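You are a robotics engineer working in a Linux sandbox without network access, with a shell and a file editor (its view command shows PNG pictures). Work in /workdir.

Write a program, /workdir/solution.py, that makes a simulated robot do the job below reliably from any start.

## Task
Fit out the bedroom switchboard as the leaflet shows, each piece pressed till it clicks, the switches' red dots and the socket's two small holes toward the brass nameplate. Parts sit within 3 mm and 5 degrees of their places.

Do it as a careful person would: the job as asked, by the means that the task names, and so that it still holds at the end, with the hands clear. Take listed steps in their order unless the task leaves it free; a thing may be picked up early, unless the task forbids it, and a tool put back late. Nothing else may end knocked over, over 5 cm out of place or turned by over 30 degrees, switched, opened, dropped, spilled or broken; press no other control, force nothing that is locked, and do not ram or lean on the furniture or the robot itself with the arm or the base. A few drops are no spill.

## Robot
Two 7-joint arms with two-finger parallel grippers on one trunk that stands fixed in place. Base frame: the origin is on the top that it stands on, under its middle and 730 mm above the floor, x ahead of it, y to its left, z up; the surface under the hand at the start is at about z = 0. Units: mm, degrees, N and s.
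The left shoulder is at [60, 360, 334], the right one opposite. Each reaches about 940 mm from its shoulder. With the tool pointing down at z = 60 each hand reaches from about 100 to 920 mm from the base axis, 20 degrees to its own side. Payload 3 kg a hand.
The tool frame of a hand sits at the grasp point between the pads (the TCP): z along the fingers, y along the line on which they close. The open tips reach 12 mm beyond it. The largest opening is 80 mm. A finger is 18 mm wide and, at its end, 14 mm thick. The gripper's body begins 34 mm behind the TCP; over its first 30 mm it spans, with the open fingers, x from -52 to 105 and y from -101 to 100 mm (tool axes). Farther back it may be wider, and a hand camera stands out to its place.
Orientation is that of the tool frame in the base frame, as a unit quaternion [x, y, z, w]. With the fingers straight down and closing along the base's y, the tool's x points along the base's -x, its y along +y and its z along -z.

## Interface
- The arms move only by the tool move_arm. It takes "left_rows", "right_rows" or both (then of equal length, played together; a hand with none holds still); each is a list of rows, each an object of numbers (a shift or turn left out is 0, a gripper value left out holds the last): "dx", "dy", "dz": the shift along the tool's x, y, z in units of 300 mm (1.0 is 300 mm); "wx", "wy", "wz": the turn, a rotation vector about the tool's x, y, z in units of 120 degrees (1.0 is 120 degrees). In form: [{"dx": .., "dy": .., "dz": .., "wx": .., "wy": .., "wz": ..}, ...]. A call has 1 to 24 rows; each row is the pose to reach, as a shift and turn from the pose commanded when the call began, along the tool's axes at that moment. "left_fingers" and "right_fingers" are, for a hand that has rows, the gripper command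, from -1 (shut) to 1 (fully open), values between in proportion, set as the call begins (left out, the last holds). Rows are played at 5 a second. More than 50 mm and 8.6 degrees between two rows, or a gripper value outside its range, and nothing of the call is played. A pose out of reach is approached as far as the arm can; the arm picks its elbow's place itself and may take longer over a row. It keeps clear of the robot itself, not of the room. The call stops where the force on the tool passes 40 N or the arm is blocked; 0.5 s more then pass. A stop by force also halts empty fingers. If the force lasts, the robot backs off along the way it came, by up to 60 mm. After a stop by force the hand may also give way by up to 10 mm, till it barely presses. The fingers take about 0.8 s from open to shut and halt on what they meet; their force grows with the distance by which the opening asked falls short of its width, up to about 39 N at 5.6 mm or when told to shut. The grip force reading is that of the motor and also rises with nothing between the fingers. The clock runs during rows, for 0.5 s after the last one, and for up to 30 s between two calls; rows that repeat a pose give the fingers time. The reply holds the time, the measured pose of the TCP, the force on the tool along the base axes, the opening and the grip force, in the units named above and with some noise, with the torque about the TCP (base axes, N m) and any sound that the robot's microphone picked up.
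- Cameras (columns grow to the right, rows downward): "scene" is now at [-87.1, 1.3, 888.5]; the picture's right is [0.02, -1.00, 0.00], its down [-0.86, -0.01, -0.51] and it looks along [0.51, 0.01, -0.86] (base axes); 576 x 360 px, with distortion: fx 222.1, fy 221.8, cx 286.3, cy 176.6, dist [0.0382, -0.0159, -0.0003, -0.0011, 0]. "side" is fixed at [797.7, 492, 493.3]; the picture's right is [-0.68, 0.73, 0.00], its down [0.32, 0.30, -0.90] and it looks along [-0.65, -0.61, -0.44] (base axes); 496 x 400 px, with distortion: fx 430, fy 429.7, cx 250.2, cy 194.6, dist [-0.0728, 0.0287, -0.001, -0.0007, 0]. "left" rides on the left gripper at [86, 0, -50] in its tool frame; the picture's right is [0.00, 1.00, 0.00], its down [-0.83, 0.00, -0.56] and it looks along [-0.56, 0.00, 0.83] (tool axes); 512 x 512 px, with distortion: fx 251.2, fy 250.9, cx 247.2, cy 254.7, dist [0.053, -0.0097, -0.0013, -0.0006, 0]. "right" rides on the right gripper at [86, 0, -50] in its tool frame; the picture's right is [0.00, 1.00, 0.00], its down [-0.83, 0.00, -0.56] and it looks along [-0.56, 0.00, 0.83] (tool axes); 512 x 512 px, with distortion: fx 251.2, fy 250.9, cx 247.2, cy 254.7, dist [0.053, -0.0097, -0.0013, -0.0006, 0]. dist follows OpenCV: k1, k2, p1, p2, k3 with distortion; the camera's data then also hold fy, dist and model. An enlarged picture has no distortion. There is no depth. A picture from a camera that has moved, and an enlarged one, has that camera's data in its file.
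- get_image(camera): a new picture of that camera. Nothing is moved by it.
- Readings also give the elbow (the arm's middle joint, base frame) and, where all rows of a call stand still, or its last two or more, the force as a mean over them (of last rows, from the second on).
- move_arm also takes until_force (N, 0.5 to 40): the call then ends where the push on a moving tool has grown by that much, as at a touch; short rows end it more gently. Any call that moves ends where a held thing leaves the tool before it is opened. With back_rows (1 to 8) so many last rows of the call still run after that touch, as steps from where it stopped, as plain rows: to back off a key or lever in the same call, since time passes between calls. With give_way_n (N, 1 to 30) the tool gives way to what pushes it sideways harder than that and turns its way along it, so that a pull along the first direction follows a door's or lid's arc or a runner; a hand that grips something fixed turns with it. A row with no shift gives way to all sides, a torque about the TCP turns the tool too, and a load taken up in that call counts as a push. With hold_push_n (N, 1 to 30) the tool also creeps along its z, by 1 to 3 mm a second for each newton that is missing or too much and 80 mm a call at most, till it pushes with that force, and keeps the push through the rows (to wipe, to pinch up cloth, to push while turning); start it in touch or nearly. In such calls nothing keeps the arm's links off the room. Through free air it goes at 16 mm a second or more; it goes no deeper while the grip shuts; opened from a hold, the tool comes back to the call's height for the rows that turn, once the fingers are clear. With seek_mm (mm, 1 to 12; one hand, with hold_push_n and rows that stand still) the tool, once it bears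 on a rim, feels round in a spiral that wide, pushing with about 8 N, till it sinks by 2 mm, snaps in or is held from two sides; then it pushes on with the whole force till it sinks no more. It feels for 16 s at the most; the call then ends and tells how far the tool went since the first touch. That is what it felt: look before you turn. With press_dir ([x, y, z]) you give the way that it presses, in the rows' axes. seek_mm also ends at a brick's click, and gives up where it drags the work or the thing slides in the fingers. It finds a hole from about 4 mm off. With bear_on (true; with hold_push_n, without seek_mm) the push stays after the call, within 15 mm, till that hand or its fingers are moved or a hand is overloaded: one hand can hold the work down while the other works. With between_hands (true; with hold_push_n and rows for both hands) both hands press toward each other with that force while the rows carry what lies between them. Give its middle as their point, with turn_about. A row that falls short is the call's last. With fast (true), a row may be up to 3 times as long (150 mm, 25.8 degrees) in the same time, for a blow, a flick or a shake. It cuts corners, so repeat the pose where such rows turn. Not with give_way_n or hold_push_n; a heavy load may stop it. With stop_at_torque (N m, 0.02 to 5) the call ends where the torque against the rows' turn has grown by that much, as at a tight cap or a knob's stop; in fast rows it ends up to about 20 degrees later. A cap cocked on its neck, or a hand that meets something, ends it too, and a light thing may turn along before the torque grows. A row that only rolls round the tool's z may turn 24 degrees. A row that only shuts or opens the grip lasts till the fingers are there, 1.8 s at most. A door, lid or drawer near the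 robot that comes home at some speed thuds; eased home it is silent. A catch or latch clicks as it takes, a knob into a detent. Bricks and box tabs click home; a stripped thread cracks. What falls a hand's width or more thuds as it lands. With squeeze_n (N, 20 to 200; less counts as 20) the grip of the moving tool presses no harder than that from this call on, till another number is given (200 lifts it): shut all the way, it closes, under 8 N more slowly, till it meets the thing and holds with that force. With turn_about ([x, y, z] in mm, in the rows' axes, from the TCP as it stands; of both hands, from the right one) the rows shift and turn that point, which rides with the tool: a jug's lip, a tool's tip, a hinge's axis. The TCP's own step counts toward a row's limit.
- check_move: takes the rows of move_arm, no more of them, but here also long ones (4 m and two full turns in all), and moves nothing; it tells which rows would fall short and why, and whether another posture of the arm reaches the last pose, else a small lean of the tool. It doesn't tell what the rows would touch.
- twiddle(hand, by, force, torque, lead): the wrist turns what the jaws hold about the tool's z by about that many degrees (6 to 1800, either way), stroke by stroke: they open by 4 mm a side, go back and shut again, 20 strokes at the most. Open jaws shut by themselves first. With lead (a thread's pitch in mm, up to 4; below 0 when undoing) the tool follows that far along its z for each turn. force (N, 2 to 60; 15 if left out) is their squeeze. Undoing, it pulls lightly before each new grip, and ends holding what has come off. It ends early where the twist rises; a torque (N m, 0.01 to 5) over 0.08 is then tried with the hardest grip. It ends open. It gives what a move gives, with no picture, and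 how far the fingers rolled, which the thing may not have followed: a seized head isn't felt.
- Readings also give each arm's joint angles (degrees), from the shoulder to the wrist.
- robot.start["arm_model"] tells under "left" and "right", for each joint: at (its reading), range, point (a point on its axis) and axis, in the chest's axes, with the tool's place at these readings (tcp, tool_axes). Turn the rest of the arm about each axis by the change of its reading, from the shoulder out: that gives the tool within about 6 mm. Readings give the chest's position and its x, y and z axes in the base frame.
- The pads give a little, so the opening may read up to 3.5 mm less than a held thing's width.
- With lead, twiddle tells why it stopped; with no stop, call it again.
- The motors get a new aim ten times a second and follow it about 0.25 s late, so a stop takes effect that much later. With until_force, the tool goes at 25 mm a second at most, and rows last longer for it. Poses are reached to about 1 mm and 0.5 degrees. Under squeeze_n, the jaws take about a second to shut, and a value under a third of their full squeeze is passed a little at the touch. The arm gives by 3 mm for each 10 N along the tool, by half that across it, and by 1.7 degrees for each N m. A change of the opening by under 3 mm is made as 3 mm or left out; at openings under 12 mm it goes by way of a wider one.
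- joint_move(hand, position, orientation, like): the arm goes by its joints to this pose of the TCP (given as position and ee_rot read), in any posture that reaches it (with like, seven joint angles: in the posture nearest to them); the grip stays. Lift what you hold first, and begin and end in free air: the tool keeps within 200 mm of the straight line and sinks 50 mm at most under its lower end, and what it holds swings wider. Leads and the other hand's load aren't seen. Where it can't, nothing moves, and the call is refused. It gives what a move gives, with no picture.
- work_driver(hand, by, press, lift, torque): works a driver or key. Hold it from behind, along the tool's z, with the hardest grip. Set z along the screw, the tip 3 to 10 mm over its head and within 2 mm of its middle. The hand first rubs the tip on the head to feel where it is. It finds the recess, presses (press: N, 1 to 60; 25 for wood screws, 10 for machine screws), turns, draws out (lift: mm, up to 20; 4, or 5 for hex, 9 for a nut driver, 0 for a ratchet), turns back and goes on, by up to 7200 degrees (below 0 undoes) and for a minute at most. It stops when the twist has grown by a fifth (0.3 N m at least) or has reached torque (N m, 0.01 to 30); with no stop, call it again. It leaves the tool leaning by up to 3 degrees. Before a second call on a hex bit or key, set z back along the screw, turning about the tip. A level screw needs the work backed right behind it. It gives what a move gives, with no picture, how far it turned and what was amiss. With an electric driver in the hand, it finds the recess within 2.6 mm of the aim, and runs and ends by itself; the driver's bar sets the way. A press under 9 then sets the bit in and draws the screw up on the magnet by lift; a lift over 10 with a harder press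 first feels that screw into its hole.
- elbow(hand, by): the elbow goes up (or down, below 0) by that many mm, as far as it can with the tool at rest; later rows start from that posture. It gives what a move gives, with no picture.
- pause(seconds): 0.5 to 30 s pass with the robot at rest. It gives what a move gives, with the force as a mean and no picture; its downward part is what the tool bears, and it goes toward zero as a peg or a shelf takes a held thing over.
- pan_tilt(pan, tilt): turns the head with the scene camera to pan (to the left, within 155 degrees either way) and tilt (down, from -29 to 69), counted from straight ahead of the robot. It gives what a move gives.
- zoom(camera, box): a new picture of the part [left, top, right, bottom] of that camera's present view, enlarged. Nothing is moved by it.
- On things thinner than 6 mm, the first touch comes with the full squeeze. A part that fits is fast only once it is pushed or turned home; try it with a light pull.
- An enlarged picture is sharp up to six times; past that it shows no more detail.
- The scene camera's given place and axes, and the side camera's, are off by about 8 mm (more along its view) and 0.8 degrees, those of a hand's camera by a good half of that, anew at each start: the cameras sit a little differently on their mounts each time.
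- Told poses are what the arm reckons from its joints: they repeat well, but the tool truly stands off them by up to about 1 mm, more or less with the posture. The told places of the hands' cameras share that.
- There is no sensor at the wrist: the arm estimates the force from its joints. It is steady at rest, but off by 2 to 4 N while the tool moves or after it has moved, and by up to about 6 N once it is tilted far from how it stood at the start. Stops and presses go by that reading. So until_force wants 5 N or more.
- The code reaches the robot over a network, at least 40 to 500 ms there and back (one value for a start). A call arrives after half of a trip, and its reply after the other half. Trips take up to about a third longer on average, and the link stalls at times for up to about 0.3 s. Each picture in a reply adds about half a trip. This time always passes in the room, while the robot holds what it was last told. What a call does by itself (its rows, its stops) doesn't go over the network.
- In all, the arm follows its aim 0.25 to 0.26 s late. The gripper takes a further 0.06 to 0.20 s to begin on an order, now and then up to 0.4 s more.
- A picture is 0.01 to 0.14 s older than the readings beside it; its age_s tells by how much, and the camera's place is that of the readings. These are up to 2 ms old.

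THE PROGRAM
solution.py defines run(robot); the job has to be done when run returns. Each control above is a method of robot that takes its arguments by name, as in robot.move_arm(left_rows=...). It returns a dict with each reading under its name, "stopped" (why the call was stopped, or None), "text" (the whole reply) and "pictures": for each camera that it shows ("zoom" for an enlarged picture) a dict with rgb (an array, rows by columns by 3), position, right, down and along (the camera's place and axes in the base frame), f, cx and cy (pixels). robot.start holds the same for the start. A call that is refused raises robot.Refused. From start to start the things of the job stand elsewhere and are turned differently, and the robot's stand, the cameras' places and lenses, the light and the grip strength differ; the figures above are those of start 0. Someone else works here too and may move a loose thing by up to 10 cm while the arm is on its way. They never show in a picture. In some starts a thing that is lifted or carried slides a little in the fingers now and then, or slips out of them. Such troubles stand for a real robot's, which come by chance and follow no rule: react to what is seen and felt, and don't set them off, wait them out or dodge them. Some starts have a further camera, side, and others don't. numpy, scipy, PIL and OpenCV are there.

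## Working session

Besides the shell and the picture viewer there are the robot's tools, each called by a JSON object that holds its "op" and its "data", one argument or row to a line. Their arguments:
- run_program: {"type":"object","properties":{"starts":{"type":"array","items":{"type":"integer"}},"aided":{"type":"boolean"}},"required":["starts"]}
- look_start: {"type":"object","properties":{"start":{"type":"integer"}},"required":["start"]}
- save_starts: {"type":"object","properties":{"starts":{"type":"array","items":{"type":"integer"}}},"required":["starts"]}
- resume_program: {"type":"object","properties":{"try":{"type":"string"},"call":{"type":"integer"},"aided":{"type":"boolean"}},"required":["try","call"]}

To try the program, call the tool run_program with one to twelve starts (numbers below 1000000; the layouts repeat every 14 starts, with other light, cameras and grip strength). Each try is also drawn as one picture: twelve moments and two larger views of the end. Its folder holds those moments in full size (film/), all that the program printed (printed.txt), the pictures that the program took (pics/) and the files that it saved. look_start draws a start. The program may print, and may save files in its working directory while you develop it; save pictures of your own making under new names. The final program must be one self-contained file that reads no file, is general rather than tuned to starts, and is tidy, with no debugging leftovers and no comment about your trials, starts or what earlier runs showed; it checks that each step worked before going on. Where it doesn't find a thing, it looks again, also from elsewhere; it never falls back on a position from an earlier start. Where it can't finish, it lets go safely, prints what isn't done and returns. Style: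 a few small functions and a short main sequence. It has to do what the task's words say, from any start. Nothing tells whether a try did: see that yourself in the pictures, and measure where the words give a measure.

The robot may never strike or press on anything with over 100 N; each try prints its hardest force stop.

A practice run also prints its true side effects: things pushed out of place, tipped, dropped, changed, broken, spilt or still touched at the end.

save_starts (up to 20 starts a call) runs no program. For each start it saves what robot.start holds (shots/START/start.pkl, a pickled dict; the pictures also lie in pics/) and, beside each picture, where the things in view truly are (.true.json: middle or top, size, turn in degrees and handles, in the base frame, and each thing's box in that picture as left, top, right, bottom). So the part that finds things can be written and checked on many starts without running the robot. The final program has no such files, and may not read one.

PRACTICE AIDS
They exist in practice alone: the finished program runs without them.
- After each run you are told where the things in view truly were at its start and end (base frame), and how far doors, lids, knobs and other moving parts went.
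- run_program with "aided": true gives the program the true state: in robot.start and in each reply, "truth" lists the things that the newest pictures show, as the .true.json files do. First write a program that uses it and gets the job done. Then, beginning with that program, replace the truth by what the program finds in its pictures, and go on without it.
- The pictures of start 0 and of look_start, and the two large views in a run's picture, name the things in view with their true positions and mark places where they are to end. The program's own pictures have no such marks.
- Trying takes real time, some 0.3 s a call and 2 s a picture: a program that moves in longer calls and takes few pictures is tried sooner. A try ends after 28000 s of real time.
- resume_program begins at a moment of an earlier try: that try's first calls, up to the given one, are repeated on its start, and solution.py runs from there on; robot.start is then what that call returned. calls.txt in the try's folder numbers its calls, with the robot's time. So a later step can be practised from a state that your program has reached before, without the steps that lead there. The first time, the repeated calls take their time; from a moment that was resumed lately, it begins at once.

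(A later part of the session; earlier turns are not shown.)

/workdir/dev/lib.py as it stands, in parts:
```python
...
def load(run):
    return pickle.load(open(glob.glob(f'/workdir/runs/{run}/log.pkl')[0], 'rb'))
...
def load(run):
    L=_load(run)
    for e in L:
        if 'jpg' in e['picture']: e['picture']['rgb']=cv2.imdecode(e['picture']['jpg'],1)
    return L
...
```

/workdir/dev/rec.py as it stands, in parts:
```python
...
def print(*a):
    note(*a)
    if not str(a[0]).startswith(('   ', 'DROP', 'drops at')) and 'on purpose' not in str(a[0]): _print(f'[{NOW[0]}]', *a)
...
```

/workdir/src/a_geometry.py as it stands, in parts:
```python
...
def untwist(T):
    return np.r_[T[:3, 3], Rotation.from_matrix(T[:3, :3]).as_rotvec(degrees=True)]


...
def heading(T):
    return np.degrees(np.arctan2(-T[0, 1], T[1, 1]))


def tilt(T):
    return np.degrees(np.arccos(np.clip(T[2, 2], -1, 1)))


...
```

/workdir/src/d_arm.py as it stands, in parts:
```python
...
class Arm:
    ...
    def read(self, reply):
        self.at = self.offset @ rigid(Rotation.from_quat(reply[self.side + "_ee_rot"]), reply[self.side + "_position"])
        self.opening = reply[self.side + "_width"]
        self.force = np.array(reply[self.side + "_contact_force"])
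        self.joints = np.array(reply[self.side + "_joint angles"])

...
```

```bash
cd /workdir; cat dev/rec.py dev/tr.sh dev/drop3.py dev/build.sh; cat dev/lib.py; cat dev/raw.py
```

```text
# ---- recorder (development only)
import pickle as _pk, traceback as _tb, time as _time
np.set_printoptions(precision=1, suppress=True, linewidth=200)
LOG, TRUTH, NOW, TRACE = [], [None], [0, 0], []
def note(*a): TRACE.append(f'[{NOW[0]} t{NOW[1]:.0f}] ' + ' '.join(str(x) for x in a))
_print = print
def print(*a):
    note(*a)
    if not str(a[0]).startswith(('   ', 'DROP', 'drops at')) and 'on purpose' not in str(a[0]): _print(f'[{NOW[0]}]', *a)
_view_init, _look, _fit = View.__init__, Arm.look, fit
def _init(self, picture, mount, blockers):
    _view_init(self, picture, mount, blockers); self.picture = picture
View.__init__ = _init
def _rec_look(self, *a, **k):
    v = _look(self, *a, **k); v.n = len(LOG)
    pic = dict(v.picture); pic['jpg'] = cv2.imencode('.jpg', pic.pop('rgb'), [1, 97])[1]
    LOG.append(dict(picture=pic, mount=self.mount, at=self.at, opening=self.opening, side=self.side, fits=[], truth=TRUTH[0], call=NOW[0],
                    why='/'.join(f.name for f in _tb.extract_stack()[-3:-1])))
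    return v
Arm.look = _rec_look
def _name(shapes): return next((k for k, s in SHAPES.items() if s is shapes), f'board{JOB[0].done}')
def fit(view, shapes, guess, slack, axes=None):
    T, sure = _fit(view, shapes, guess, slack, axes)
    e = LOG[view.n]
    e['fits'].append(dict(name=_name(shapes), guess=guess, T=T, sure=sure, slack=slack, axes=axes, blockers=[s.points for s in view.blockers[5:] if s.planes is not None] if len(e['fits']) < 6 else None))
    if not any(w in e['why'] for w in ('confirm', 'lookout', 'identify')):
        A = pose(*guess[:3, 3]) if axes is None else axes
        note(f"  v{view.n} {e['why']} {_name(shapes)} sure {sure:.2f} moved", untwist(inv(A) @ T @ inv(guess) @ A), 'at', T[:3, 3], f'{heading(T):.1f}')
    return T, sure
JOB = [None]
_job_init, _next = Job.__init__, Job.next_move
def _ji(self, robot): JOB[0] = self; _job_init(self, robot)
Job.__init__ = _ji
def _nm(self):
    SNAPS.append(dict(call=NOW[0], done=self.done, board=self.board, loose=[(p.kind, p.pose) for p in self.loose], ground=np.float16(self.ground),
                      arms=[{k: v for k, v in a.__dict__.items() if k != 'robot'} for a in self.arms]))
    t0 = _time.process_time(); piece, grip, place = out = _next(self); W = piece.pose @ grip.tool
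    note('MOVE', piece.kind, piece.pose[:3, 3], grip.arm.side, f'w{grip.width} yaw {heading(W):.0f} lean {np.degrees(np.arcsin(W[2, 0])):.0f} ->',
         'seat' if place.is_seat else place.pose[:3, 3], f'{heading(place.pose @ grip.tool):.0f} lean {np.degrees(np.arcsin((place.pose @ grip.tool)[2, 0])):.0f} tilt {tilt(piece.pose):.0f}>{tilt(place.pose):.0f} {_time.process_time() - t0:.0f}s', self.arms[0].joints.astype(int)[[2, 4]], self.arms[1].joints.astype(int)[[2, 4]])
    return out
Job.next_move = _nm
_survey = Job.survey
KNOWN = {}
NAMES = {'indicator module':'indicator','bell module':'bell','socket module':'socket','regulator module':'regulator','switch module':'switch','cover frame':'frame','fan knob':'knob','night light':'light'}
def _sv(self):
    t0, n0 = _time.process_time(), len(LOG); _survey(self)
    true = {(NAMES[t['name']], tuple(t['centre']), t['tilt']) for e in LOG[n0:] for t in e['truth'] or [] if t['name'] in NAMES}
    out = []
    for p in self.loose:
        c = cloud(SHAPES[p.kind]); c = apply(p.pose, (c.min(0) + c.max(0)) / 2)
        t = min((t for t in true if t[0] == p.kind), key=lambda t: norm(c - t[1]), default=(None, (0, 0, 0), 0)); true.discard(t)
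        if tilt(p.pose) > 3 or p.kind == STEPS[self.done][0] or norm(c - t[1]) > 5 or t[2] > 3:
            out.append(f'{p.kind} {c.round().astype(int)} t{tilt(p.pose):.0f} (true t{t[2]:.0f} off {norm(c - t[1]):.0f})')
    miss = list(filter(self.missing, SHAPES))
    note('SURVEY', f'{_time.process_time() - t0:.0f}s v{n0}-{len(LOG) - 1}', '; '.join(out), *(['MISSING', miss, [t for t in true if t[0] in miss and (t[1][2] < 45 or t[2] > 3 or t[0] != 'switch')]] if miss else []))
Job.survey = _sv
ERR, SNAPS = [], []
_play = Arm.play
def _rec_play(self, poses, opening=None, **o):
    before = self.aim; ok = _play(self, poses, opening, **o)
    ERR.append(dict(call=NOW[0], side=self.side, before=before, aim=self.aim, at=self.at, ok=ok, n=len(poses), force=self.force, options=o, why='/'.join(f.name for f in _tb.extract_stack()[-3:-1])))
    ERR[-1]['joints'] = self.joints
    job, names = JOB[0], [f.name for f in _tb.extract_stack()]
    if job.load is not None and 'insert' in names and not {'travel', 'release'} & set(names):
        gap = untwist(inv(job.board @ STEPS[job.done][1]) @ job.load.where())
        note('    at', names[names.index('insert') + 1], gap[:3], self.force, 'CLICK' * self.clicked, self.joints.astype(int)[1:6] if self.clicked else '')
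    return ok
Arm.play = _rec_play
class Spy:
    def __init__(s, r): s.r, s.start, s.Refused = r, r.start, r.Refused
    def __getattr__(s, name):
        def call(**k):
            out = getattr(s.r, name)(**k); NOW[0] += 1; NOW[1] = out.get('time', NOW[1])
            if 'truth' in out: TRUTH[0] = out['truth']
            if out.get('stopped') or 'heard' in out:
                side = 'left' if 'left_rows' in k else 'right'
                note('    stopped:', (out.get('stopped') or '').replace('the force on the tool changed by as much as was asked', 'TOUCH').split('; the commanded')[0][11:150], '| heard:', out.get('heard'), out[side + '_position'], out[side + '_contact_force'], out[side + '_width'])
            if name == 'check_move' and 'fall short' in out['text']: note('    CHECK', out['text'][:170])
            if 'seek_mm' in k or name == 'joint_move' or 'out of reach' in out['text']: note('    TEXT', [l for l in out['text'].split('\n') if not l.startswith(('left_', 'right_', 'chest', 'time'))], out.get('left_joint angles'), out.get('right_joint angles'))
            return out
        return call
_run = run
def run(robot):
    t0 = _time.time()
    try: _run(Spy(robot))
    except Exception: print(_tb.format_exc()[-700:])
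    finally:
        print(f'views {len(LOG)} sim {NOW[1]:.0f}s real {_time.time() - t0:.0f}s cpu {_time.process_time():.0f}s')
        _pk.dump(LOG, open('log.pkl', 'wb')); _pk.dump((ERR, SNAPS), open('state.pkl', 'wb')); open('trace.txt', 'w').write('\n'.join(TRACE) + '\n')
#!/bin/sh
grep -E "MOVE|CHECK|DROP|SURVEY|Setback|TEXT|limit|seated" /workdir/runs/$1/trace.txt | sed -e 's/"[a-z]* joints allow[^"]*"//' -e 's/approached as far as the arm can: //' | cut -c1-${2:-260}

# ---- forced drops (development only)
DROPS = {}
_pick0 = Job.pick
def _pick(self, piece, grip, place):
    if 'rng' not in DROPS:
        DROPS['rng'] = rng = np.random.default_rng(int(abs(self.board[0, 3] * 1000 + self.board[1, 3] * 77)))
        DROPS['steps'] = set(rng.choice(7, 2, replace=False).tolist()) | {s for s, p in ((7, .35),) if rng.random() < p}
        print('drops at', DROPS['steps'])
    rng = DROPS['rng']
    if not _pick0(self, piece, grip, place): return False
    if self.done in DROPS['steps']:
        DROPS['steps'].remove(self.done); arm = grip.arm
        way = arm.way(arm.aim, self.load.tool_for(raised(place.pose, 45)))
        k = int(rng.integers(3, max(4, len(way) // 2 if piece.kind == 'frame' else len(way) - 1)))
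        sway = 2 if piece.kind == 'frame' else 5
        tw = twist(np.r_[0, 0, 0, rng.uniform(-sway, sway, 2), 0])
        arm.play(way[:k] + [way[k - 1] @ tw])
        print('DROP', piece.kind, arm.at[:3, 3], f'row {k} of {len(way)}')
        more = [T @ tw for T in way[k:k + 3]]
        arm.play(more + more[-1:] * 3, grip.width + 14); arm.play([arm.aim] * 6, 0)
        raise Setback('dropped on purpose')
    return True
Job.pick = _pick
#!/bin/sh
cd /workdir
if [ "$1" = final ]; then cat src/[a-z]_*.py > solution.py; else cat src/[a-z]_*.py $1 dev/rec.py > solution.py; fi
python3 -c "import ast;ast.parse(open('solution.py').read())" && wc -l solution.py
import glob, pickle, sys, time
exec(''.join(open(f).read() for f in sorted(glob.glob('/workdir/src/[a-z]_*.py'))))
np.set_printoptions(precision=2, suppress=True, linewidth=200)
from PIL import Image
def load(run):
    return pickle.load(open(glob.glob(f'/workdir/runs/{run}/log.pkl')[0], 'rb'))
def view_of(e, mount=None):
    return View(e['picture'], e['mount'] if mount is None else mount, [s.moved(e['at']) for s in hand_shapes(e['opening'])])
def draw(e, v, items, size=None):
    im = np.ascontiguousarray(e['picture']['rgb']).copy()
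    k = 1 if size is None else size / im.shape[0]
    im = cv2.resize(im, None, fx=k, fy=k, interpolation=cv2.INTER_CUBIC)
    for shapes, T in items:
        p, n, o = outline(v, shapes, T)
        for q in v.pixels(apply(T, p)):
            cv2.circle(im, tuple(np.int32(((q + .5) * k - .5) * 8)), 8, (255, 0, 255), -1, cv2.LINE_AA, 3)
    return im
def sheet(ims, path, cols=4, size=400, labels=None):
    ims = [cv2.resize(i, (size, size), interpolation=cv2.INTER_AREA) for i in ims]
    if labels:
        for i, l in zip(ims, labels): cv2.putText(i, str(l), (4, 16), 0, 0.5, (255, 255, 0), 1, cv2.LINE_AA)
    while len(ims) % cols: ims.append(np.zeros_like(ims[0]))
    Image.fromarray(np.vstack([np.hstack(ims[i:i + cols]) for i in range(0, len(ims), cols)])).save(path)
NAMES={'empty switchboard':'board','indicator module':'indicator','bell module':'bell','socket module':'socket','regulator module':'regulator','switch module':'switch','cover frame':'frame','fan knob':'knob','night light':'light'}
_load=load
def load(run):
    L=_load(run)
    for e in L:
        if 'jpg' in e['picture']: e['picture']['rgb']=cv2.imdecode(e['picture']['jpg'],1)
    return L
def shapes_of(name): return board_shapes(int(name[5:])) if name.startswith('board') else SHAPES[name]
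def parts(view, shapes, T):
    m = match(view, shapes, T, 1.5)
    good = (m.weight > 0) & (abs(m.gaps(view, T)) < max(0.5, 1.2 / m.scale))
    inner = view.sample((m.edges - max(2, 1.3 * m.scale) * m.normals)[None])[0]
    return [(k, int((m.owner==k).sum()), round(good[m.owner==k].mean(),2), round(float(1.6-5*tint_gap(inner[m.owner==k], s.colour)),2)) for k,s in enumerate(shapes) if (m.owner==k).any()]
class _R: pass
def job_at(run, call):
    ERR,SN=pickle.load(open(f'/workdir/runs/{run}/state.pkl','rb')); s=next(s for s in SN if s['call']>=call)
    r=_R(); r.start=pickle.load(open('/workdir/shots/0/start.pkl','rb')); job=Job(r)
    job.done,job.board,job.ground=s['done'],s['board'],np.float32(s['ground']); job.loose=[Piece(k,T) for k,T in s['loose']]
    return job
exec(open('/workdir/dev/lib.py').read())
ims,lab=[],[]; C={}
for a in sys.argv[3:]:
    run,n=a.split(':'); L=C.setdefault(run,None) or load(run); C[run]=L; e=L[int(n)]
    ims.append(np.ascontiguousarray(e['picture']['rgb']).copy()); lab.append(a[4:]+' '+e['why'])
sheet(ims,'/tmp/raw.png',int(sys.argv[1]),int(sys.argv[2]),lab)
```

```bash
cd /workdir; for s in 93 96 97 99 101 102; do echo == $s; grep -v "^\[.*\] *$" runs/032_start$s/printed.txt | grep -i -E "setback|refus|not fitted|fitted out|force" | head -20; done; ls runs/032_start99 | head -20
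```

```text
== 93
[346] Setback: the right hand did not arrive (stopped in row 8 (right hand): the held thing left the tool; the commanded pose is now the measured one).
[532] Setback: the left hand did not arrive (stopped in row 7 (left hand): the held thing left the tool; the commanded pose is now the measured one).
[580] Setback: the left hand did not arrive (stopped in row 16 (left hand): the held thing left the tool; the commanded pose is now the measured one).
[718] Setback: the right hand did not arrive (stopped in row 5 (right hand): the held thing left the tool; the commanded pose is now the measured one).
[767] Setback: no light was found.
[822] Setback: no light was found.
[864] Setback: the light is not where it was.
[910] Setback: no light was found.
[966] Setback: no light was found.
[1019] Setback: no light was found.
[1071] Setback: no light was found.
[1125] Setback: no light was found.
[1183] Setback: no light was found.
[1235] Setback: no light was found.
[1236] Not fitted: light.
== 96
[60] Setback: the right hand did not arrive (stopped in row 4 (right hand): the held thing left the tool; the commanded pose is now the measured one).
[191] Setback: no regulator was found.
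[248] Setback: no regulator was found.
[301] Setback: no regulator was found.
[359] Setback: no regulator was found.
[415] Setback: no regulator was found.
[470] Setback: no regulator was found.
[527] Setback: no regulator was found.
[587] Setback: no regulator was found.
[642] Setback: no regulator was found.
[699] Setback: no regulator was found.
[700] Not fitted: regulator, indicator, bell, switch, switch, switch, frame, knob, light.
== 97
[206] Setback: the left hand did not arrive (stopped in row 6 (left hand): the held thing left the tool; the commanded pose is now the measured one).
[231] Setback: no hand can get at the indicator.
[264] Setback: the hand met something on its way down to the indicator.
[292] Setback: no hand can get at the indicator.
[537] Setback: row 1 steps farther than a row can; nothing moved.
[611] Setback: no hand can get at the switch.
[630] Setback: no hand can get at the switch.
[805] The switchboard is fitted out.
== 99
[165] Setback: the indicator is not where it was.
[430] Setback: the right hand did not arrive (stopped in row 7 (right hand): the held thing left the tool; the commanded pose is now the measured one).
[629] Setback: row 1 steps farther than a row can; nothing moved.
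[688] Setback: the left hand did not arrive (stopped in row 16 (left hand): the held thing left the tool; the commanded pose is now the measured one).
[827] Setback: the knob would not go in.
[896] Setback: the knob would not go in.
[957] Setback: the right hand did not arrive (out of reach).
[1053] Setback: the left hand did not arrive (stopped in row 16 (left hand): the held thing left the tool; the commanded pose is now the measured one).
[1140] The switchboard is fitted out.
== 101
[64] Setback: the right hand did not arrive (out of reach).
[103] Setback: the left hand did not arrive (stopped in row 4 (left hand): the held thing left the tool; the commanded pose is now the measured one).
[526] Setback: the knob is not where it was.
[604] The switchboard is fitted out.
== 102
[10] Setback: the right hand did not arrive (out of reach).
[18] Setback: the right hand did not arrive (out of reach).
[610] Not fitted: switch, frame, knob, light.
calls.txt
film
film.png
log.pkl
pics
printed.txt
solution.py
state.pkl
trace.txt
```

```bash
cd /workdir; echo == 102; head -30 runs/032_start102/trace.txt | cut -c1-330; echo == 101; awk -F'[][ ]' '$2>=56 && $2<=66' runs/032_start101/trace.txt | cut -c1-330
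```

```text
== 102
[7 t15]   v1 survey/find_board board0 sure 0.95 moved [ 0.7 -0.5  0.1 -0.  -0.  -0.1] at [645.7 261.5   0.1] 51.1
[10 t43]     TEXT ['right hand out of reach, approached as far as the arm can: row 1 (row 1: the arm is stretched; short by 41.0 mm and 1.0 degrees)', "right joints allow a turn about the tool's z of: [80.0, -250.0]"] [-20.2, -28.5, -39.2, 153.0, -22.8, 51.9, -11.4] [26.6, 58.0, 17.3, 31.5, -14.5, 91.6, 41.9]
[10 t43] Setback: the right hand did not arrive (out of reach).
[15 t55]   v3 survey/find_board board0 sure 0.95 moved [ 0.8 -0.3  0.1  0.  -0.  -0.1] at [549.5 352.9  -0.1] 66.5
[18 t83]     TEXT ['right hand out of reach, approached as far as the arm can: row 2 (row 2: the arm is stretched; short by 29.0 mm and 1.0 degrees)', "right joints allow a turn about the tool's z of: [70.0, -260.0]"] [-19.8, -28.4, -39.6, 152.8, -22.8, 52.2, -11.3] [34.8, 61.9, 21.6, 24.9, -19.1, 94.7, 50.1]
[18 t83] Setback: the right hand did not arrive (out of reach).
[24 t96]   v5 survey/find_board board0 sure 0.98 moved [-0.1  0.1 -0.3 -0.   0.1  0. ] at [201.8 -72.    2.1] -91.0
[28 t124]   v6 survey/calibrate board0 sure 0.99 moved [-8.1  2.5  4.8 -0.3  0.3 -0.1] at [193.7 -69.5   4.8] -91.1
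[30 t127]   v7 survey/calibrate board0 sure 1.00 moved [-0.4 -5.  -1.3  0.   0.2 -0.1] at [196.1 -73.   -1.3] -91.1
[32 t130]   v8 survey/calibrate board0 sure 1.00 moved [ 0.1  0.1  0.3  0.2  0.1 -0.1] at [201.1 -71.5   0.3] -90.8
[34 t133]   v9 survey/calibrate board0 sure 1.00 moved [-0.1  0.4  0.1  0.1  0.1 -0. ] at [200.9 -71.    0.1] -90.8
[41 t149]   v11 survey/calibrate board0 sure 0.98 moved [ 0.1 -0.1  1.8 -0.1 -0.1  0. ] at [202.2 -72.2   1.8] -90.9
[43 t152]   v12 survey/calibrate board0 sure 0.94 moved [ 0.   0.2 -0.2  0.2  0.1 -0.1] at [201.8 -71.7  -0.2] -91.0
[45 t155]   v13 survey/calibrate board0 sure 1.00 moved [-0.5  0.6 -0.3  0.1 -0.2 -0. ] at [201.6 -71.2  -0.3] -91.0
[47 t158]   v14 survey/calibrate board0 sure 0.99 moved [ 0.4  0.3  0.2 -0.1  0.1  0.1] at [202.4 -70.2   0.2] -91.7
[74 t224] SURVEY 57s v4-32 socket [297 294  25] t0 (true t0 off 1)
[74 t224] MOVE socket [296.5 293.9   8.8] right w45 yaw 90 lean 15 -> seat 89 lean 15 tilt 0>0 0s [8 4] [-14  -7]
[74 t224] drops at {1, 5, 7}
[80 t243]   v33 pick/look socket sure 1.00 moved [-1.9 -0.  -0.4 -0.  -0.   0.6] at [294.6 293.9   8.4] -89.8
[82 t246]   v34 pick/look socket sure 0.99 moved [-0.2  0.1 -0.   0.1 -0.   0. ] at [294.4 294.    8.4] -89.8
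[85 t250]   v35 pick/look socket sure 0.99 moved [-0.2  0.5 -0.1  0.2 -0.1 -0.1] at [294.5 294.1   8.1] -89.8
[87 t254]   v36 line_up/look socket sure 0.99 moved [ 0.2 -0.1  0.2 -0.  -0.   0. ] at [205.1 -36.1  90.3] -91.2
[87 t254]   v36 line_up/look board0 sure 0.98 moved [ 0.4 -1.9  0.2 -0.   0.   0.5] at [201.  -70.8   0.2] -90.9
[88 t255]     at glide [ 0.2  0.4 58. ] [0.6 0.8 1.1]  
[89 t257]     at feel [ 0.1 -0.7 23.7] [-0.5  1.7  2.4]  
[90 t257]   v37 line_up/look socket sure 0.97 moved [-0.1 -0.  -0.1 -0.   0.1  0. ] at [200.5 -36.5  56.1] -90.7
[90 t257]   v37 line_up/look board0 sure 0.99 moved [ 0.3 -0.2 -0.  -0.   0.   0. ] at [200.8 -71.    0.2] -90.9
[91 t259]     at settle [-0.7  0.6 22.7] [-0.7  1.6  0.9]  
[92 t260]     at settle [-0.3  0.3 21.6] [-1.2  1.7  0.7]  
[93 t262]     at feel [0.3 0.6 3.1] [-1.3  1.6  1.9]  
== 101
[63 t156]   v28 pick/look socket sure 1.00 moved [-0.4  0.3  0.7  0.   0.  -0.1] at [288.7 261.9   8.5] -88.7
[64 t161] Setback: the right hand did not arrive (out of reach).
[66 t171]     stopped: row 22 (right hand): TOUCH | heard: None [288.8, 269.1, 50.1] [-1.4, 0.2, -0.7] 44.5
```

```bash
cd /workdir; echo == 97; awk -F'[][ ]' '$2>=525 && $2<=540' runs/032_start97/trace.txt | cut -c1-300; sed -n '530,541p' runs/032_start97/calls.txt | cut -c1-250; echo == 99; awk -F'[][ ]' '$2>=618 && $2<=632' runs/032_start99/trace.txt | cut -c1-300
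```

```text
== 97
[527 t1080]   v202 press/look board4 sure 0.96 moved [ 0.5 -0.1 -0.2  0.   0.  -0. ] at [217.9  19.2   0.3] -101.0
[527 t1080]   v202 press/look switch sure 1.00 moved [ 0.3 -0.1  0.1  0.2 -0.1  0.3] at [231.4  86.9  32.3] -100.7
[527 t1080]   v202 press/look switch sure 1.00 moved [ 0.3  0.   0.2  0.2 -0.   0.3] at [231.4  87.   32.4] -100.7
[527 t1080] MOVE switch [209.8 249.6   9.6] right w22.3 yaw -177 lean -15 -> [345. 240.   8.] -11 lean -15 tilt 0>0 1s [-53 -34] [ 32 -17]
[531 t1085]   v203 pick/look switch sure 0.93 moved [ 1.9 -3.8 -1.1  0.1  0.   1.4] at [211.7 245.8   8.5] 94.0
[533 t1089]   v204 pick/look switch sure 0.99 moved [-0.1 -0.2  0.   0.1  0.  -0. ] at [211.6 245.7   8.5] 94.0
[536 t1092]   v205 pick/look switch sure 0.97 moved [ 0.1  0.5  0.   0.2 -0.  -0.2] at [211.9 245.9   8.5] 94.0
[537 t1096]     stopped: row 13 (right hand): the held thing left the tool | heard: None [283.2, 248.6, 134.5] [0.5, 0.8, 1.9] 0.0
[537 t1096] DROP switch [284.6 248.7 135.2] row 22 of 40
[537 t1096] Setback: row 1 steps farther than a row can; nothing moved.
530 1085.4 s check_move
531 1085.6 s zoom
532 1089.0 s move_arm
533 1089.1 s zoom
534 1090.5 s move_arm
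535 1092.4 s move_arm
536 1092.6 s zoom
537 1095.8 s move_arm
538 1097.5 s move_arm
539 1099.6 s move_arm
540 1101.1 s move_arm
541 1106.8 s move_arm
== 99
[623 t1390]   v205 pick/look frame sure 0.89 moved [ 0.4 -0.2  1.  -0.   0.  -0. ] at [ 317.9 -239.1   16. ] 11.2
[625 t1394]   v206 pick/look frame sure 0.95 moved [ 0.3  0.   0.3  0.   0.2 -0. ] at [ 318.1 -239.1   16.3] 11.2
[628 t1398]   v207 pick/look frame sure 0.94 moved [-0.1  0.2 -0.2 -0.  -0.   0.2] at [ 318.2 -239.9   16.4] 11.0
[629 t1400]     stopped: row 4 (right hand): the held thing left the tool | heard: None [335.5, -209.3, 137.8] [0.5, -2.0, -0.6] 0.0
[629 t1400] DROP frame [ 333.6 -210.3  134.2] row 5 of 15
[629 t1400] Setback: row 1 steps farther than a row can; nothing moved.
```

```bash
cd /workdir; python3 dev/raw.py 3 450 032_start102:0 032_start102:1 032_start102:2 032_start102:3 032_start102:4 032_start102:5; python3 - <<'E'
exec(open('/workdir/dev/lib.py').read())
L=load('032_start102')
for n in range(6):
    print(n, L[n]['at'][:3,3], [(f['T'][:3,3].round().tolist(), round(heading(f['T'])), round(f['sure'],2)) for f in L[n]['fits']])
E
```

```text
0 [370.81 -30.8  250.49] [([202.0, -72.0, 2.0], -91, np.float64(0.92)), ([202.0, -72.0, 2.0], 89, np.float64(0.8)), ([203.0, -26.0, 1.0], -91, np.float64(0.62)), ([203.0, -26.0, 1.0], 89, np.float64(0.62)), ([645.0, 262.0, -0.0], 51, np.float64(1.0))]
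1 [370.71 -30.8  250.49] [([646.0, 261.0, 0.0], 51, np.float64(0.95))]
2 [370.74  15.57 249.93] [([641.0, 265.0, -1.0], 52, np.float64(0.09)), ([549.0, 353.0, -0.0], 67, np.float64(1.0))]
3 [370.74  15.47 249.83] [([550.0, 353.0, -0.0], 67, np.float64(0.95))]
4 [369.65 -74.99 250.34] [([550.0, 353.0, 0.0], 67, 0.0), ([202.0, -72.0, 2.0], -91, np.float64(0.94))]
5 [369.65 -74.99 250.34] [([202.0, -72.0, 2.0], -91, np.float64(0.98))]
```

View /tmp/raw.png

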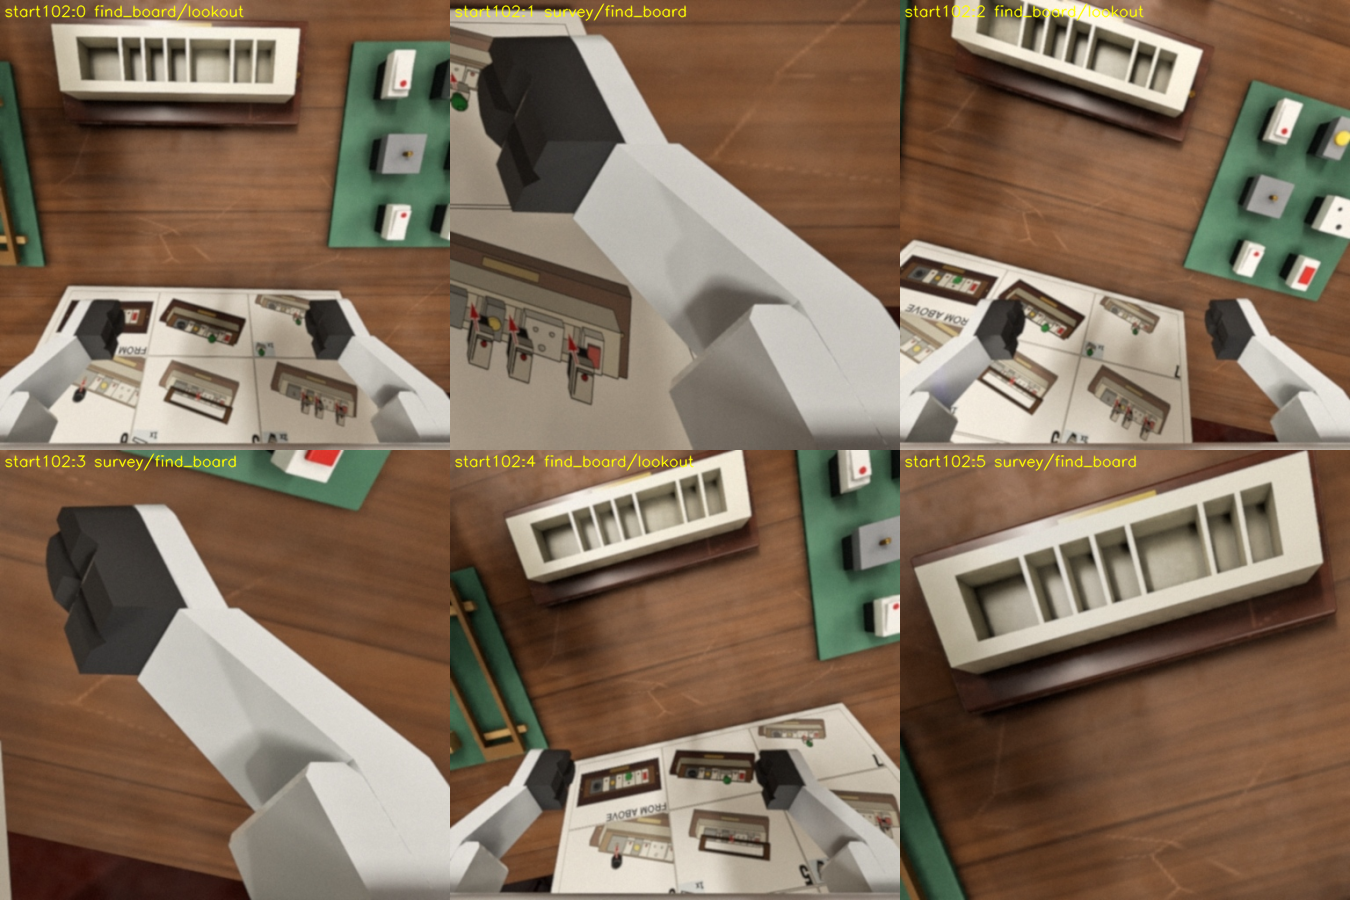

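```bash
cd /workdir; awk -F'[][ ]' '$2>=50 && $2<=70' runs/032_start101/trace.txt | cut -c1-260; python3 - <<'E'
exec(open('/workdir/dev/lib.py').read())
ERR,SN=pickle.load(open('/workdir/runs/032_start101/state.pkl','rb'))
for e in ERR:
    if 60<=e['call']<=66: print(e['call'],e['why'],e['ok'],e['n'],e['before'][:3,3],e['aim'][:3,3],e['at'][:3,3],untwist(inv(e['aim'])@e['at']),e['joints'])
E
```

```text
[53 t142]   v26 pick/look socket sure 1.00 moved [-0.6 -0.8  0.4 -0.  -0.   0.2] at [288.6 262.2   8.5] -88.8
[55 t146]   v27 pick/look socket sure 1.00 moved [ 0.2 -0.2 -0.  -0.  -0.   0. ] at [288.8 262.    8.4] -88.7
[63 t156]   v28 pick/look socket sure 1.00 moved [-0.4  0.3  0.7  0.   0.  -0.1] at [288.7 261.9   8.5] -88.7
[64 t161] Setback: the right hand did not arrive (out of reach).
[66 t171]     stopped: row 22 (right hand): TOUCH | heard: None [288.8, 269.1, 50.1] [-1.4, 0.2, -0.7] 44.5
60 settle/glide True 2 [288.78 266.61  44.63] [288.76 266.49  44.81] [289.08 266.41  44.73] [ 0.05 -0.31  0.11  0.08 -2.81  0.02] [ 45.6  64.   40.5  71.4 -42.7  81.6  -0.2]
61 settle/glide True 2 [289.08 266.41  44.73] [288.91 266.39  44.85] [289.08 266.51  44.83] [-0.12 -0.17 -0.03  0.13 -2.98 -0.04] [ 45.6  64.   40.5  71.4 -42.7  81.6  -0.2]
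62 grip/<genexpr> True 5 [289.08 266.51  44.83] [289.08 266.51  44.83] [288.98 266.21  46.03] [ 0.78  0.11 -0.96  0.11 -2.99  0.04] [ 45.5  63.9  40.5  71.5 -42.7  81.6  -0.2]
64 travel/glide True 20 [289.08 266.65  44.44] [194.48 -39.2  127.18] [194.08 -43.15 113.24] [-1.73  1.16 14.35  0.37 -2.68  0.43] [-21.6  19.3  88.2 153.  -39.1  51.7   0.2]
65 travel/glide True 19 [194.08 -43.15 113.24] [289.07 266.38  70.62] [289.28 267.95  85.34] [  4.1   -0.26 -14.22  -0.05  -2.86  -0.07] [ 42.4  59.   43.1  76.  -41.9  80.4   0.2]
66 feel/glide False 39 [289.28 267.95  85.34] [289.38 269.65  46.44] [289.38 269.65  46.44] [ 0.  0.  0. -0. -0. -0.] [ 43.4  63.2  42.2  74.3 -44.1  78.3   0.8]
```

```bash
cd /workdir; dev/tr.sh 032_start96 300 | head -14; echo; dev/tr.sh 032_start93 300 | tail -22
```

```text
[49 t129] SURVEY 49s v0-26 socket [295 347  25] t0 (true t0 off 2)
[49 t129] MOVE socket [295.1 347.4   9.1] right w45 yaw -2 lean 0 -> seat -5 lean -0 tilt 0>0 0s [-31 -17] [27 10]
[60 t160] Setback: the right hand did not arrive (stopped in row 4 (right hand): the held thing left the tool; the commanded pose is now the measured one).
[88 t210] SURVEY 6s v30-45 socket [302 352  25] t0 (true t0 off 1)
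[88 t210] MOVE socket [301.8 352.3   8.6] right w45 yaw 89 lean 0 -> seat 85 lean -0 tilt 0>0 0s [3 7] [-13  -6]
[116 t262] MOVE regulator [291.9 247.7   8.1] left w45 yaw -2 lean 15 -> seat -95 lean 15 tilt 0>0 0s [-26 -14] [ 55 -27]
[121 t274] MOVE regulator [291.6 247.2   8.6] left w45 yaw -2 lean 15 -> seat -5 lean 15 tilt 0>0 0s [ 7 13] [7 3]
[131 t292] DROP regulator [214.  -64.  136.1] row 17 of 20
[133 t297] Setback: dropped on purpose.
[191 t415] SURVEY 60s v56-89  MISSING ['regulator'] [('regulator', (210.0, -62.0, 63.0), 28)]
[191 t415] Setback: no regulator was found.
[248 t587] SURVEY 67s v90-125  MISSING ['regulator'] [('regulator', (210.0, -62.0, 63.0), 28)]
[248 t587] Setback: no regulator was found.
[301 t747] SURVEY 64s v126-157  MISSING ['regulator'] [('regulator', (210.0, -62.0, 63.0), 28)]

[822 t1820] SURVEY 66s v256-285  MISSING ['light'] [('light', (361.0, -419.0, 32.0), 122)]
[822 t1820] Setback: no light was found.
[824 t1849]     TEXT [] [-0.2, -36.3, 0.2, 143.0, 0.1, 73.1, -0.2] [-31.3, -25.2, -28.0, 153.3, -15.0, 50.3, -17.4]
[860 t1959] SURVEY 47s v286-306 light [ 361 -425   28] t106 (true t122 off 8)
[860 t1959] MOVE light [ 391.9 -433.3   36.6] right w24.2 yaw -14 lean -1 -> [346.9 214.6  32.4] 87 lean 4 tilt 106>101 4s [-25 -14] [13 16]
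[864 t1972] Setback: the light is not where it was.
[910 t2088] SURVEY 65s v308-336  MISSING ['light'] [('light', (361.0, -419.0, 32.0), 122)]
[910 t2088] Setback: no light was found.
[966 t2260] SURVEY 71s v337-367  MISSING ['light'] [('light', (361.0, -419.0, 32.0), 122)]
[966 t2260] Setback: no light was found.
[968 t2291]     TEXT [] [0.0, -36.0, 0.2, 142.7, 0.0, 73.4, -0.1] [-33.5, -24.7, -25.7, 153.5, -13.9, 49.7, -17.8]
[1019 t2433] SURVEY 71s v368-396  MISSING ['light'] [('light', (361.0, -419.0, 32.0), 122)]
[1019 t2433] Setback: no light was found.
[1071 t2597] SURVEY 72s v397-426  MISSING ['light'] [('light', (361.0, -419.0, 32.0), 122)]
[1071 t2597] Setback: no light was found.
[1125 t2766] SURVEY 70s v427-455  MISSING ['light'] [('light', (361.0, -419.0, 32.0), 122)]
[1125 t2766] Setback: no light was found.
[1127 t2799]     TEXT [] [-0.1, -36.2, 0.1, 142.9, 0.3, 73.2, 0.0] [-32.1, -25.0, -27.2, 153.3, -14.6, 50.3, -17.3]
[1183 t2944] SURVEY 76s v456-489  MISSING ['light'] [('light', (361.0, -419.0, 32.0), 122)]
[1183 t2944] Setback: no light was found.
[1235 t3112] SURVEY 73s v490-519  MISSING ['light'] [('light', (361.0, -419.0, 32.0), 122)]
[1235 t3112] Setback: no light was found.
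```

```bash
cd /workdir; python3 - <<'E'
exec(open('/workdir/dev/lib.py').read())
ERR,SN=pickle.load(open('/workdir/runs/032_start101/state.pkl','rb'))
for e in ERR:
    if 40<=e['call']<=60 and e['side']=='right': print(e['call'],e['why'],e['ok'],e['n'],e['aim'][:3,3],round(heading(e['aim'])),untwist(inv(e['aim'])@e['at']),e['joints'],e['force'])
E
awk -F'[][ ]' '$2>=44 && $2<=53' runs/032_start101/trace.txt | cut -c1-260
```

```text
43 travel/glide True 14 [ 380. -360.  250.] 0 [-0.21  0.77 -0.29  0.   -0.08  0.  ] [-15.  -22.3  15.  151.    5.2  70.6  -4.6] [-0.7  1.2  0. ]
51 travel/glide True 26 [289.17 267.32 109.63] 91 [ 0.34  0.34 -2.62  0.06 -2.84  0.1 ] [ 42.   57.2  44.6  75.5 -41.3  83.2   0.4] [-1.5 -1.1  0.2]
54 feel/glide True 14 [288.53 266.55  52.  ] 91 [-2.85 -0.21 -1.1  -0.01 -2.87  0.26] [ 43.9  62.5  41.5  74.2 -43.   78.7   0.8] [-0.2 -0.2  0.4]
56 feel/glide True 3 [288.75 266.35  44.97] 91 [-0.67  0.55 -0.12 -0.   -2.91  0.12] [ 43.7  62.7  41.2  74.9 -43.3  77.8   1. ] [-1.8 -1.7  1. ]
57 settle/glide True 3 [288.75 266.35  44.97] 91 [ 0.18 -0.53  0.23 -0.04 -2.91  0.28] [ 43.6  62.6  41.2  75.2 -43.3  77.7   1. ] [-2.4 -0.9  0.8]
58 settle/glide True 2 [289.01 266.24  44.89] 91 [-0.38  0.22 -0.1  -0.01 -2.72  0.09] [ 44.8  63.5  40.8  72.8 -42.9  80.1   0.2] [-1.6 -1.2 -0.1]
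59 settle/glide True 2 [288.76 266.49  44.91] 91 [-0.23 -0.02  0.2  -0.02 -2.85  0.15] [ 45.2  63.8  40.6  72.1 -42.8  80.9   0. ] [-1.7 -0.9  0.3]
60 settle/glide True 2 [288.76 266.49  44.81] 91 [ 0.05 -0.31  0.11  0.08 -2.81  0.02] [ 45.6  64.   40.5  71.4 -42.7  81.6  -0.2] [-0.6 -0.7 -0.3]
[48 t122] SURVEY 49s v0-25 socket [289 263  24] t0 (true t0 off 0)
[48 t122] MOVE socket [289.2 263.    8.1] right w45 yaw 91 lean 22 -> seat 101 lean 22 tilt 0>0 0s [-31 -17] [15  5]
[48 t122] drops at {3, 4}
[53 t142]   v26 pick/look socket sure 1.00 moved [-0.6 -0.8  0.4 -0.  -0.   0.2] at [288.6 262.2   8.5] -88.8
```

```bash
cd /workdir; cat > dev/mis.py <<'E'
exec(open('/workdir/dev/lib.py').read())
for d in sorted(glob.glob('/workdir/runs/03[0-9]_*')+glob.glob('/workdir/runs/02[7-9]_*')):
    try: ERR,SN=pickle.load(open(d+'/state.pkl','rb'))
    except Exception as ex: continue
    last={'left':0,'right':0}; n=0
    for e in ERR:
        if 'travel' in e['why'] and e['ok']:
            g=untwist(inv(e['aim'])@e['at']); a=norm(g[3:])
            if a>0.9 and a>last[e['side']]+0.6: print(d[14:],e['call'],e['side'],e['n'],e['before'][:3,3].round(),round(heading(e['before'])),e['aim'][:3,3].round(),round(heading(e['aim'])),g,e['joints'].round())
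            last[e['side']]=a
E
python3 dev/mis.py | tail -50
```

```text
031_start81 348 left 24 [208. -45. 109.] -92 [260. 690. 260.] 30 [10.48  8.47  1.49  0.53 -0.21 -1.1 ] [-61. -23.   0. 155.   1.  49. -30.]
031_start87 473 left 39 [ 221. -161.  121.] 131 [260. 690. 260.] 30 [ 0.43  2.81 14.47  1.31 -0.01 -0.27] [-50. -20. -10. 154.  -3.  47. -27.]
032_start101 51 right 26 [ 384. -359.  249.] 0 [289. 267. 110.] 91 [ 0.34  0.34 -2.62  0.06 -2.84  0.1 ] [ 42.  57.  45.  76. -41.  83.   0.]
```

```bash
cd /workdir; python3 - <<'E'
exec(open('/workdir/dev/lib.py').read())
L=load('032_start96')
for n in list(range(84,90))+list(range(120,126)):
    e=L[n]; b=sorted(e['fits'],key=lambda f:-f['sure'])[:2]
    print(n,e['why'],[(f['name'],f['T'][:3,3].round().tolist(),round(tilt(f['T'])),round(float(f['sure']),2)) for f in b])
L=load('032_start93')
for n in list(range(300,312)):
    e=L[n]; b=sorted(e['fits'],key=lambda f:-f['sure'])[:2]
    print(n,e['why'],[(f['name'],f['T'][:3,3].round().tolist(),round(tilt(f['T'])),round(float(f['sure']),2)) for f in b])
E
```

```text
84 identify/look [('regulator', [285.0, 96.0, 93.0], 147, 0.22), ('regulator', [286.0, 93.0, 92.0], 145, 0.2)]
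85 identify/look [('regulator', [278.0, 33.0, 94.0], 157, 0.32), ('regulator', [280.0, 31.0, 93.0], 152, 0.29)]
86 identify/look [('regulator', [217.0, -60.0, 77.0], 84, 0.52), ('regulator', [201.0, -58.0, 52.0], 9, 0.47)]
87 identify/look []
88 identify/look [('regulator', [218.0, 3.0, 37.0], 79, 0.53), ('regulator', [218.0, 4.0, 37.0], 78, 0.45)]
89 identify/look []
120 identify/look [('regulator', [226.0, 97.0, 87.0], 136, 0.52), ('regulator', [226.0, 101.0, 100.0], 176, 0.47)]
121 identify/look [('regulator', [209.0, 10.0, 58.0], 20, 0.57), ('regulator', [220.0, 11.0, 58.0], 1, 0.48)]
122 identify/look [('regulator', [201.0, -59.0, 48.0], 7, 0.47), ('regulator', [204.0, -58.0, 50.0], 1, 0.39)]
123 identify/look []
124 identify/look []
125 identify/look []
300 sweep/lookout []
301 identify/look []
302 sweep/lookout []
303 identify/look [('light', [120.0, -10.0, 1.0], 3, 0.1), ('light', [98.0, 24.0, 21.0], 98, 0.08)]
304 sweep/lookout []
305 identify/look []
306 identify/look [('light', [392.0, -433.0, 36.0], 106, 0.68), ('light', [392.0, -434.0, 36.0], 104, 0.58)]
307 pick/look [('light', [393.0, -429.0, 39.0], 108, 0.44)]
308 find_board/lookout [('board9', [202.0, -75.0, -0.0], 0, 0.8), ('board9', [202.0, -75.0, -0.0], 0, 0.8)]
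309 survey/find_board [('board9', [202.0, -75.0, -0.0], 0, 0.8), ('board9', [202.0, -74.0, -0.0], 0, 0.57)]
310 sweep/lookout []
311 sweep/lookout []
```

```bash
cd /workdir; python3 dev/raw.py 3 450 032_start96:86 032_start96:122 032_start96:87 032_start93:306 032_start93:307 032_start93:304
```

```text
(no output)
```

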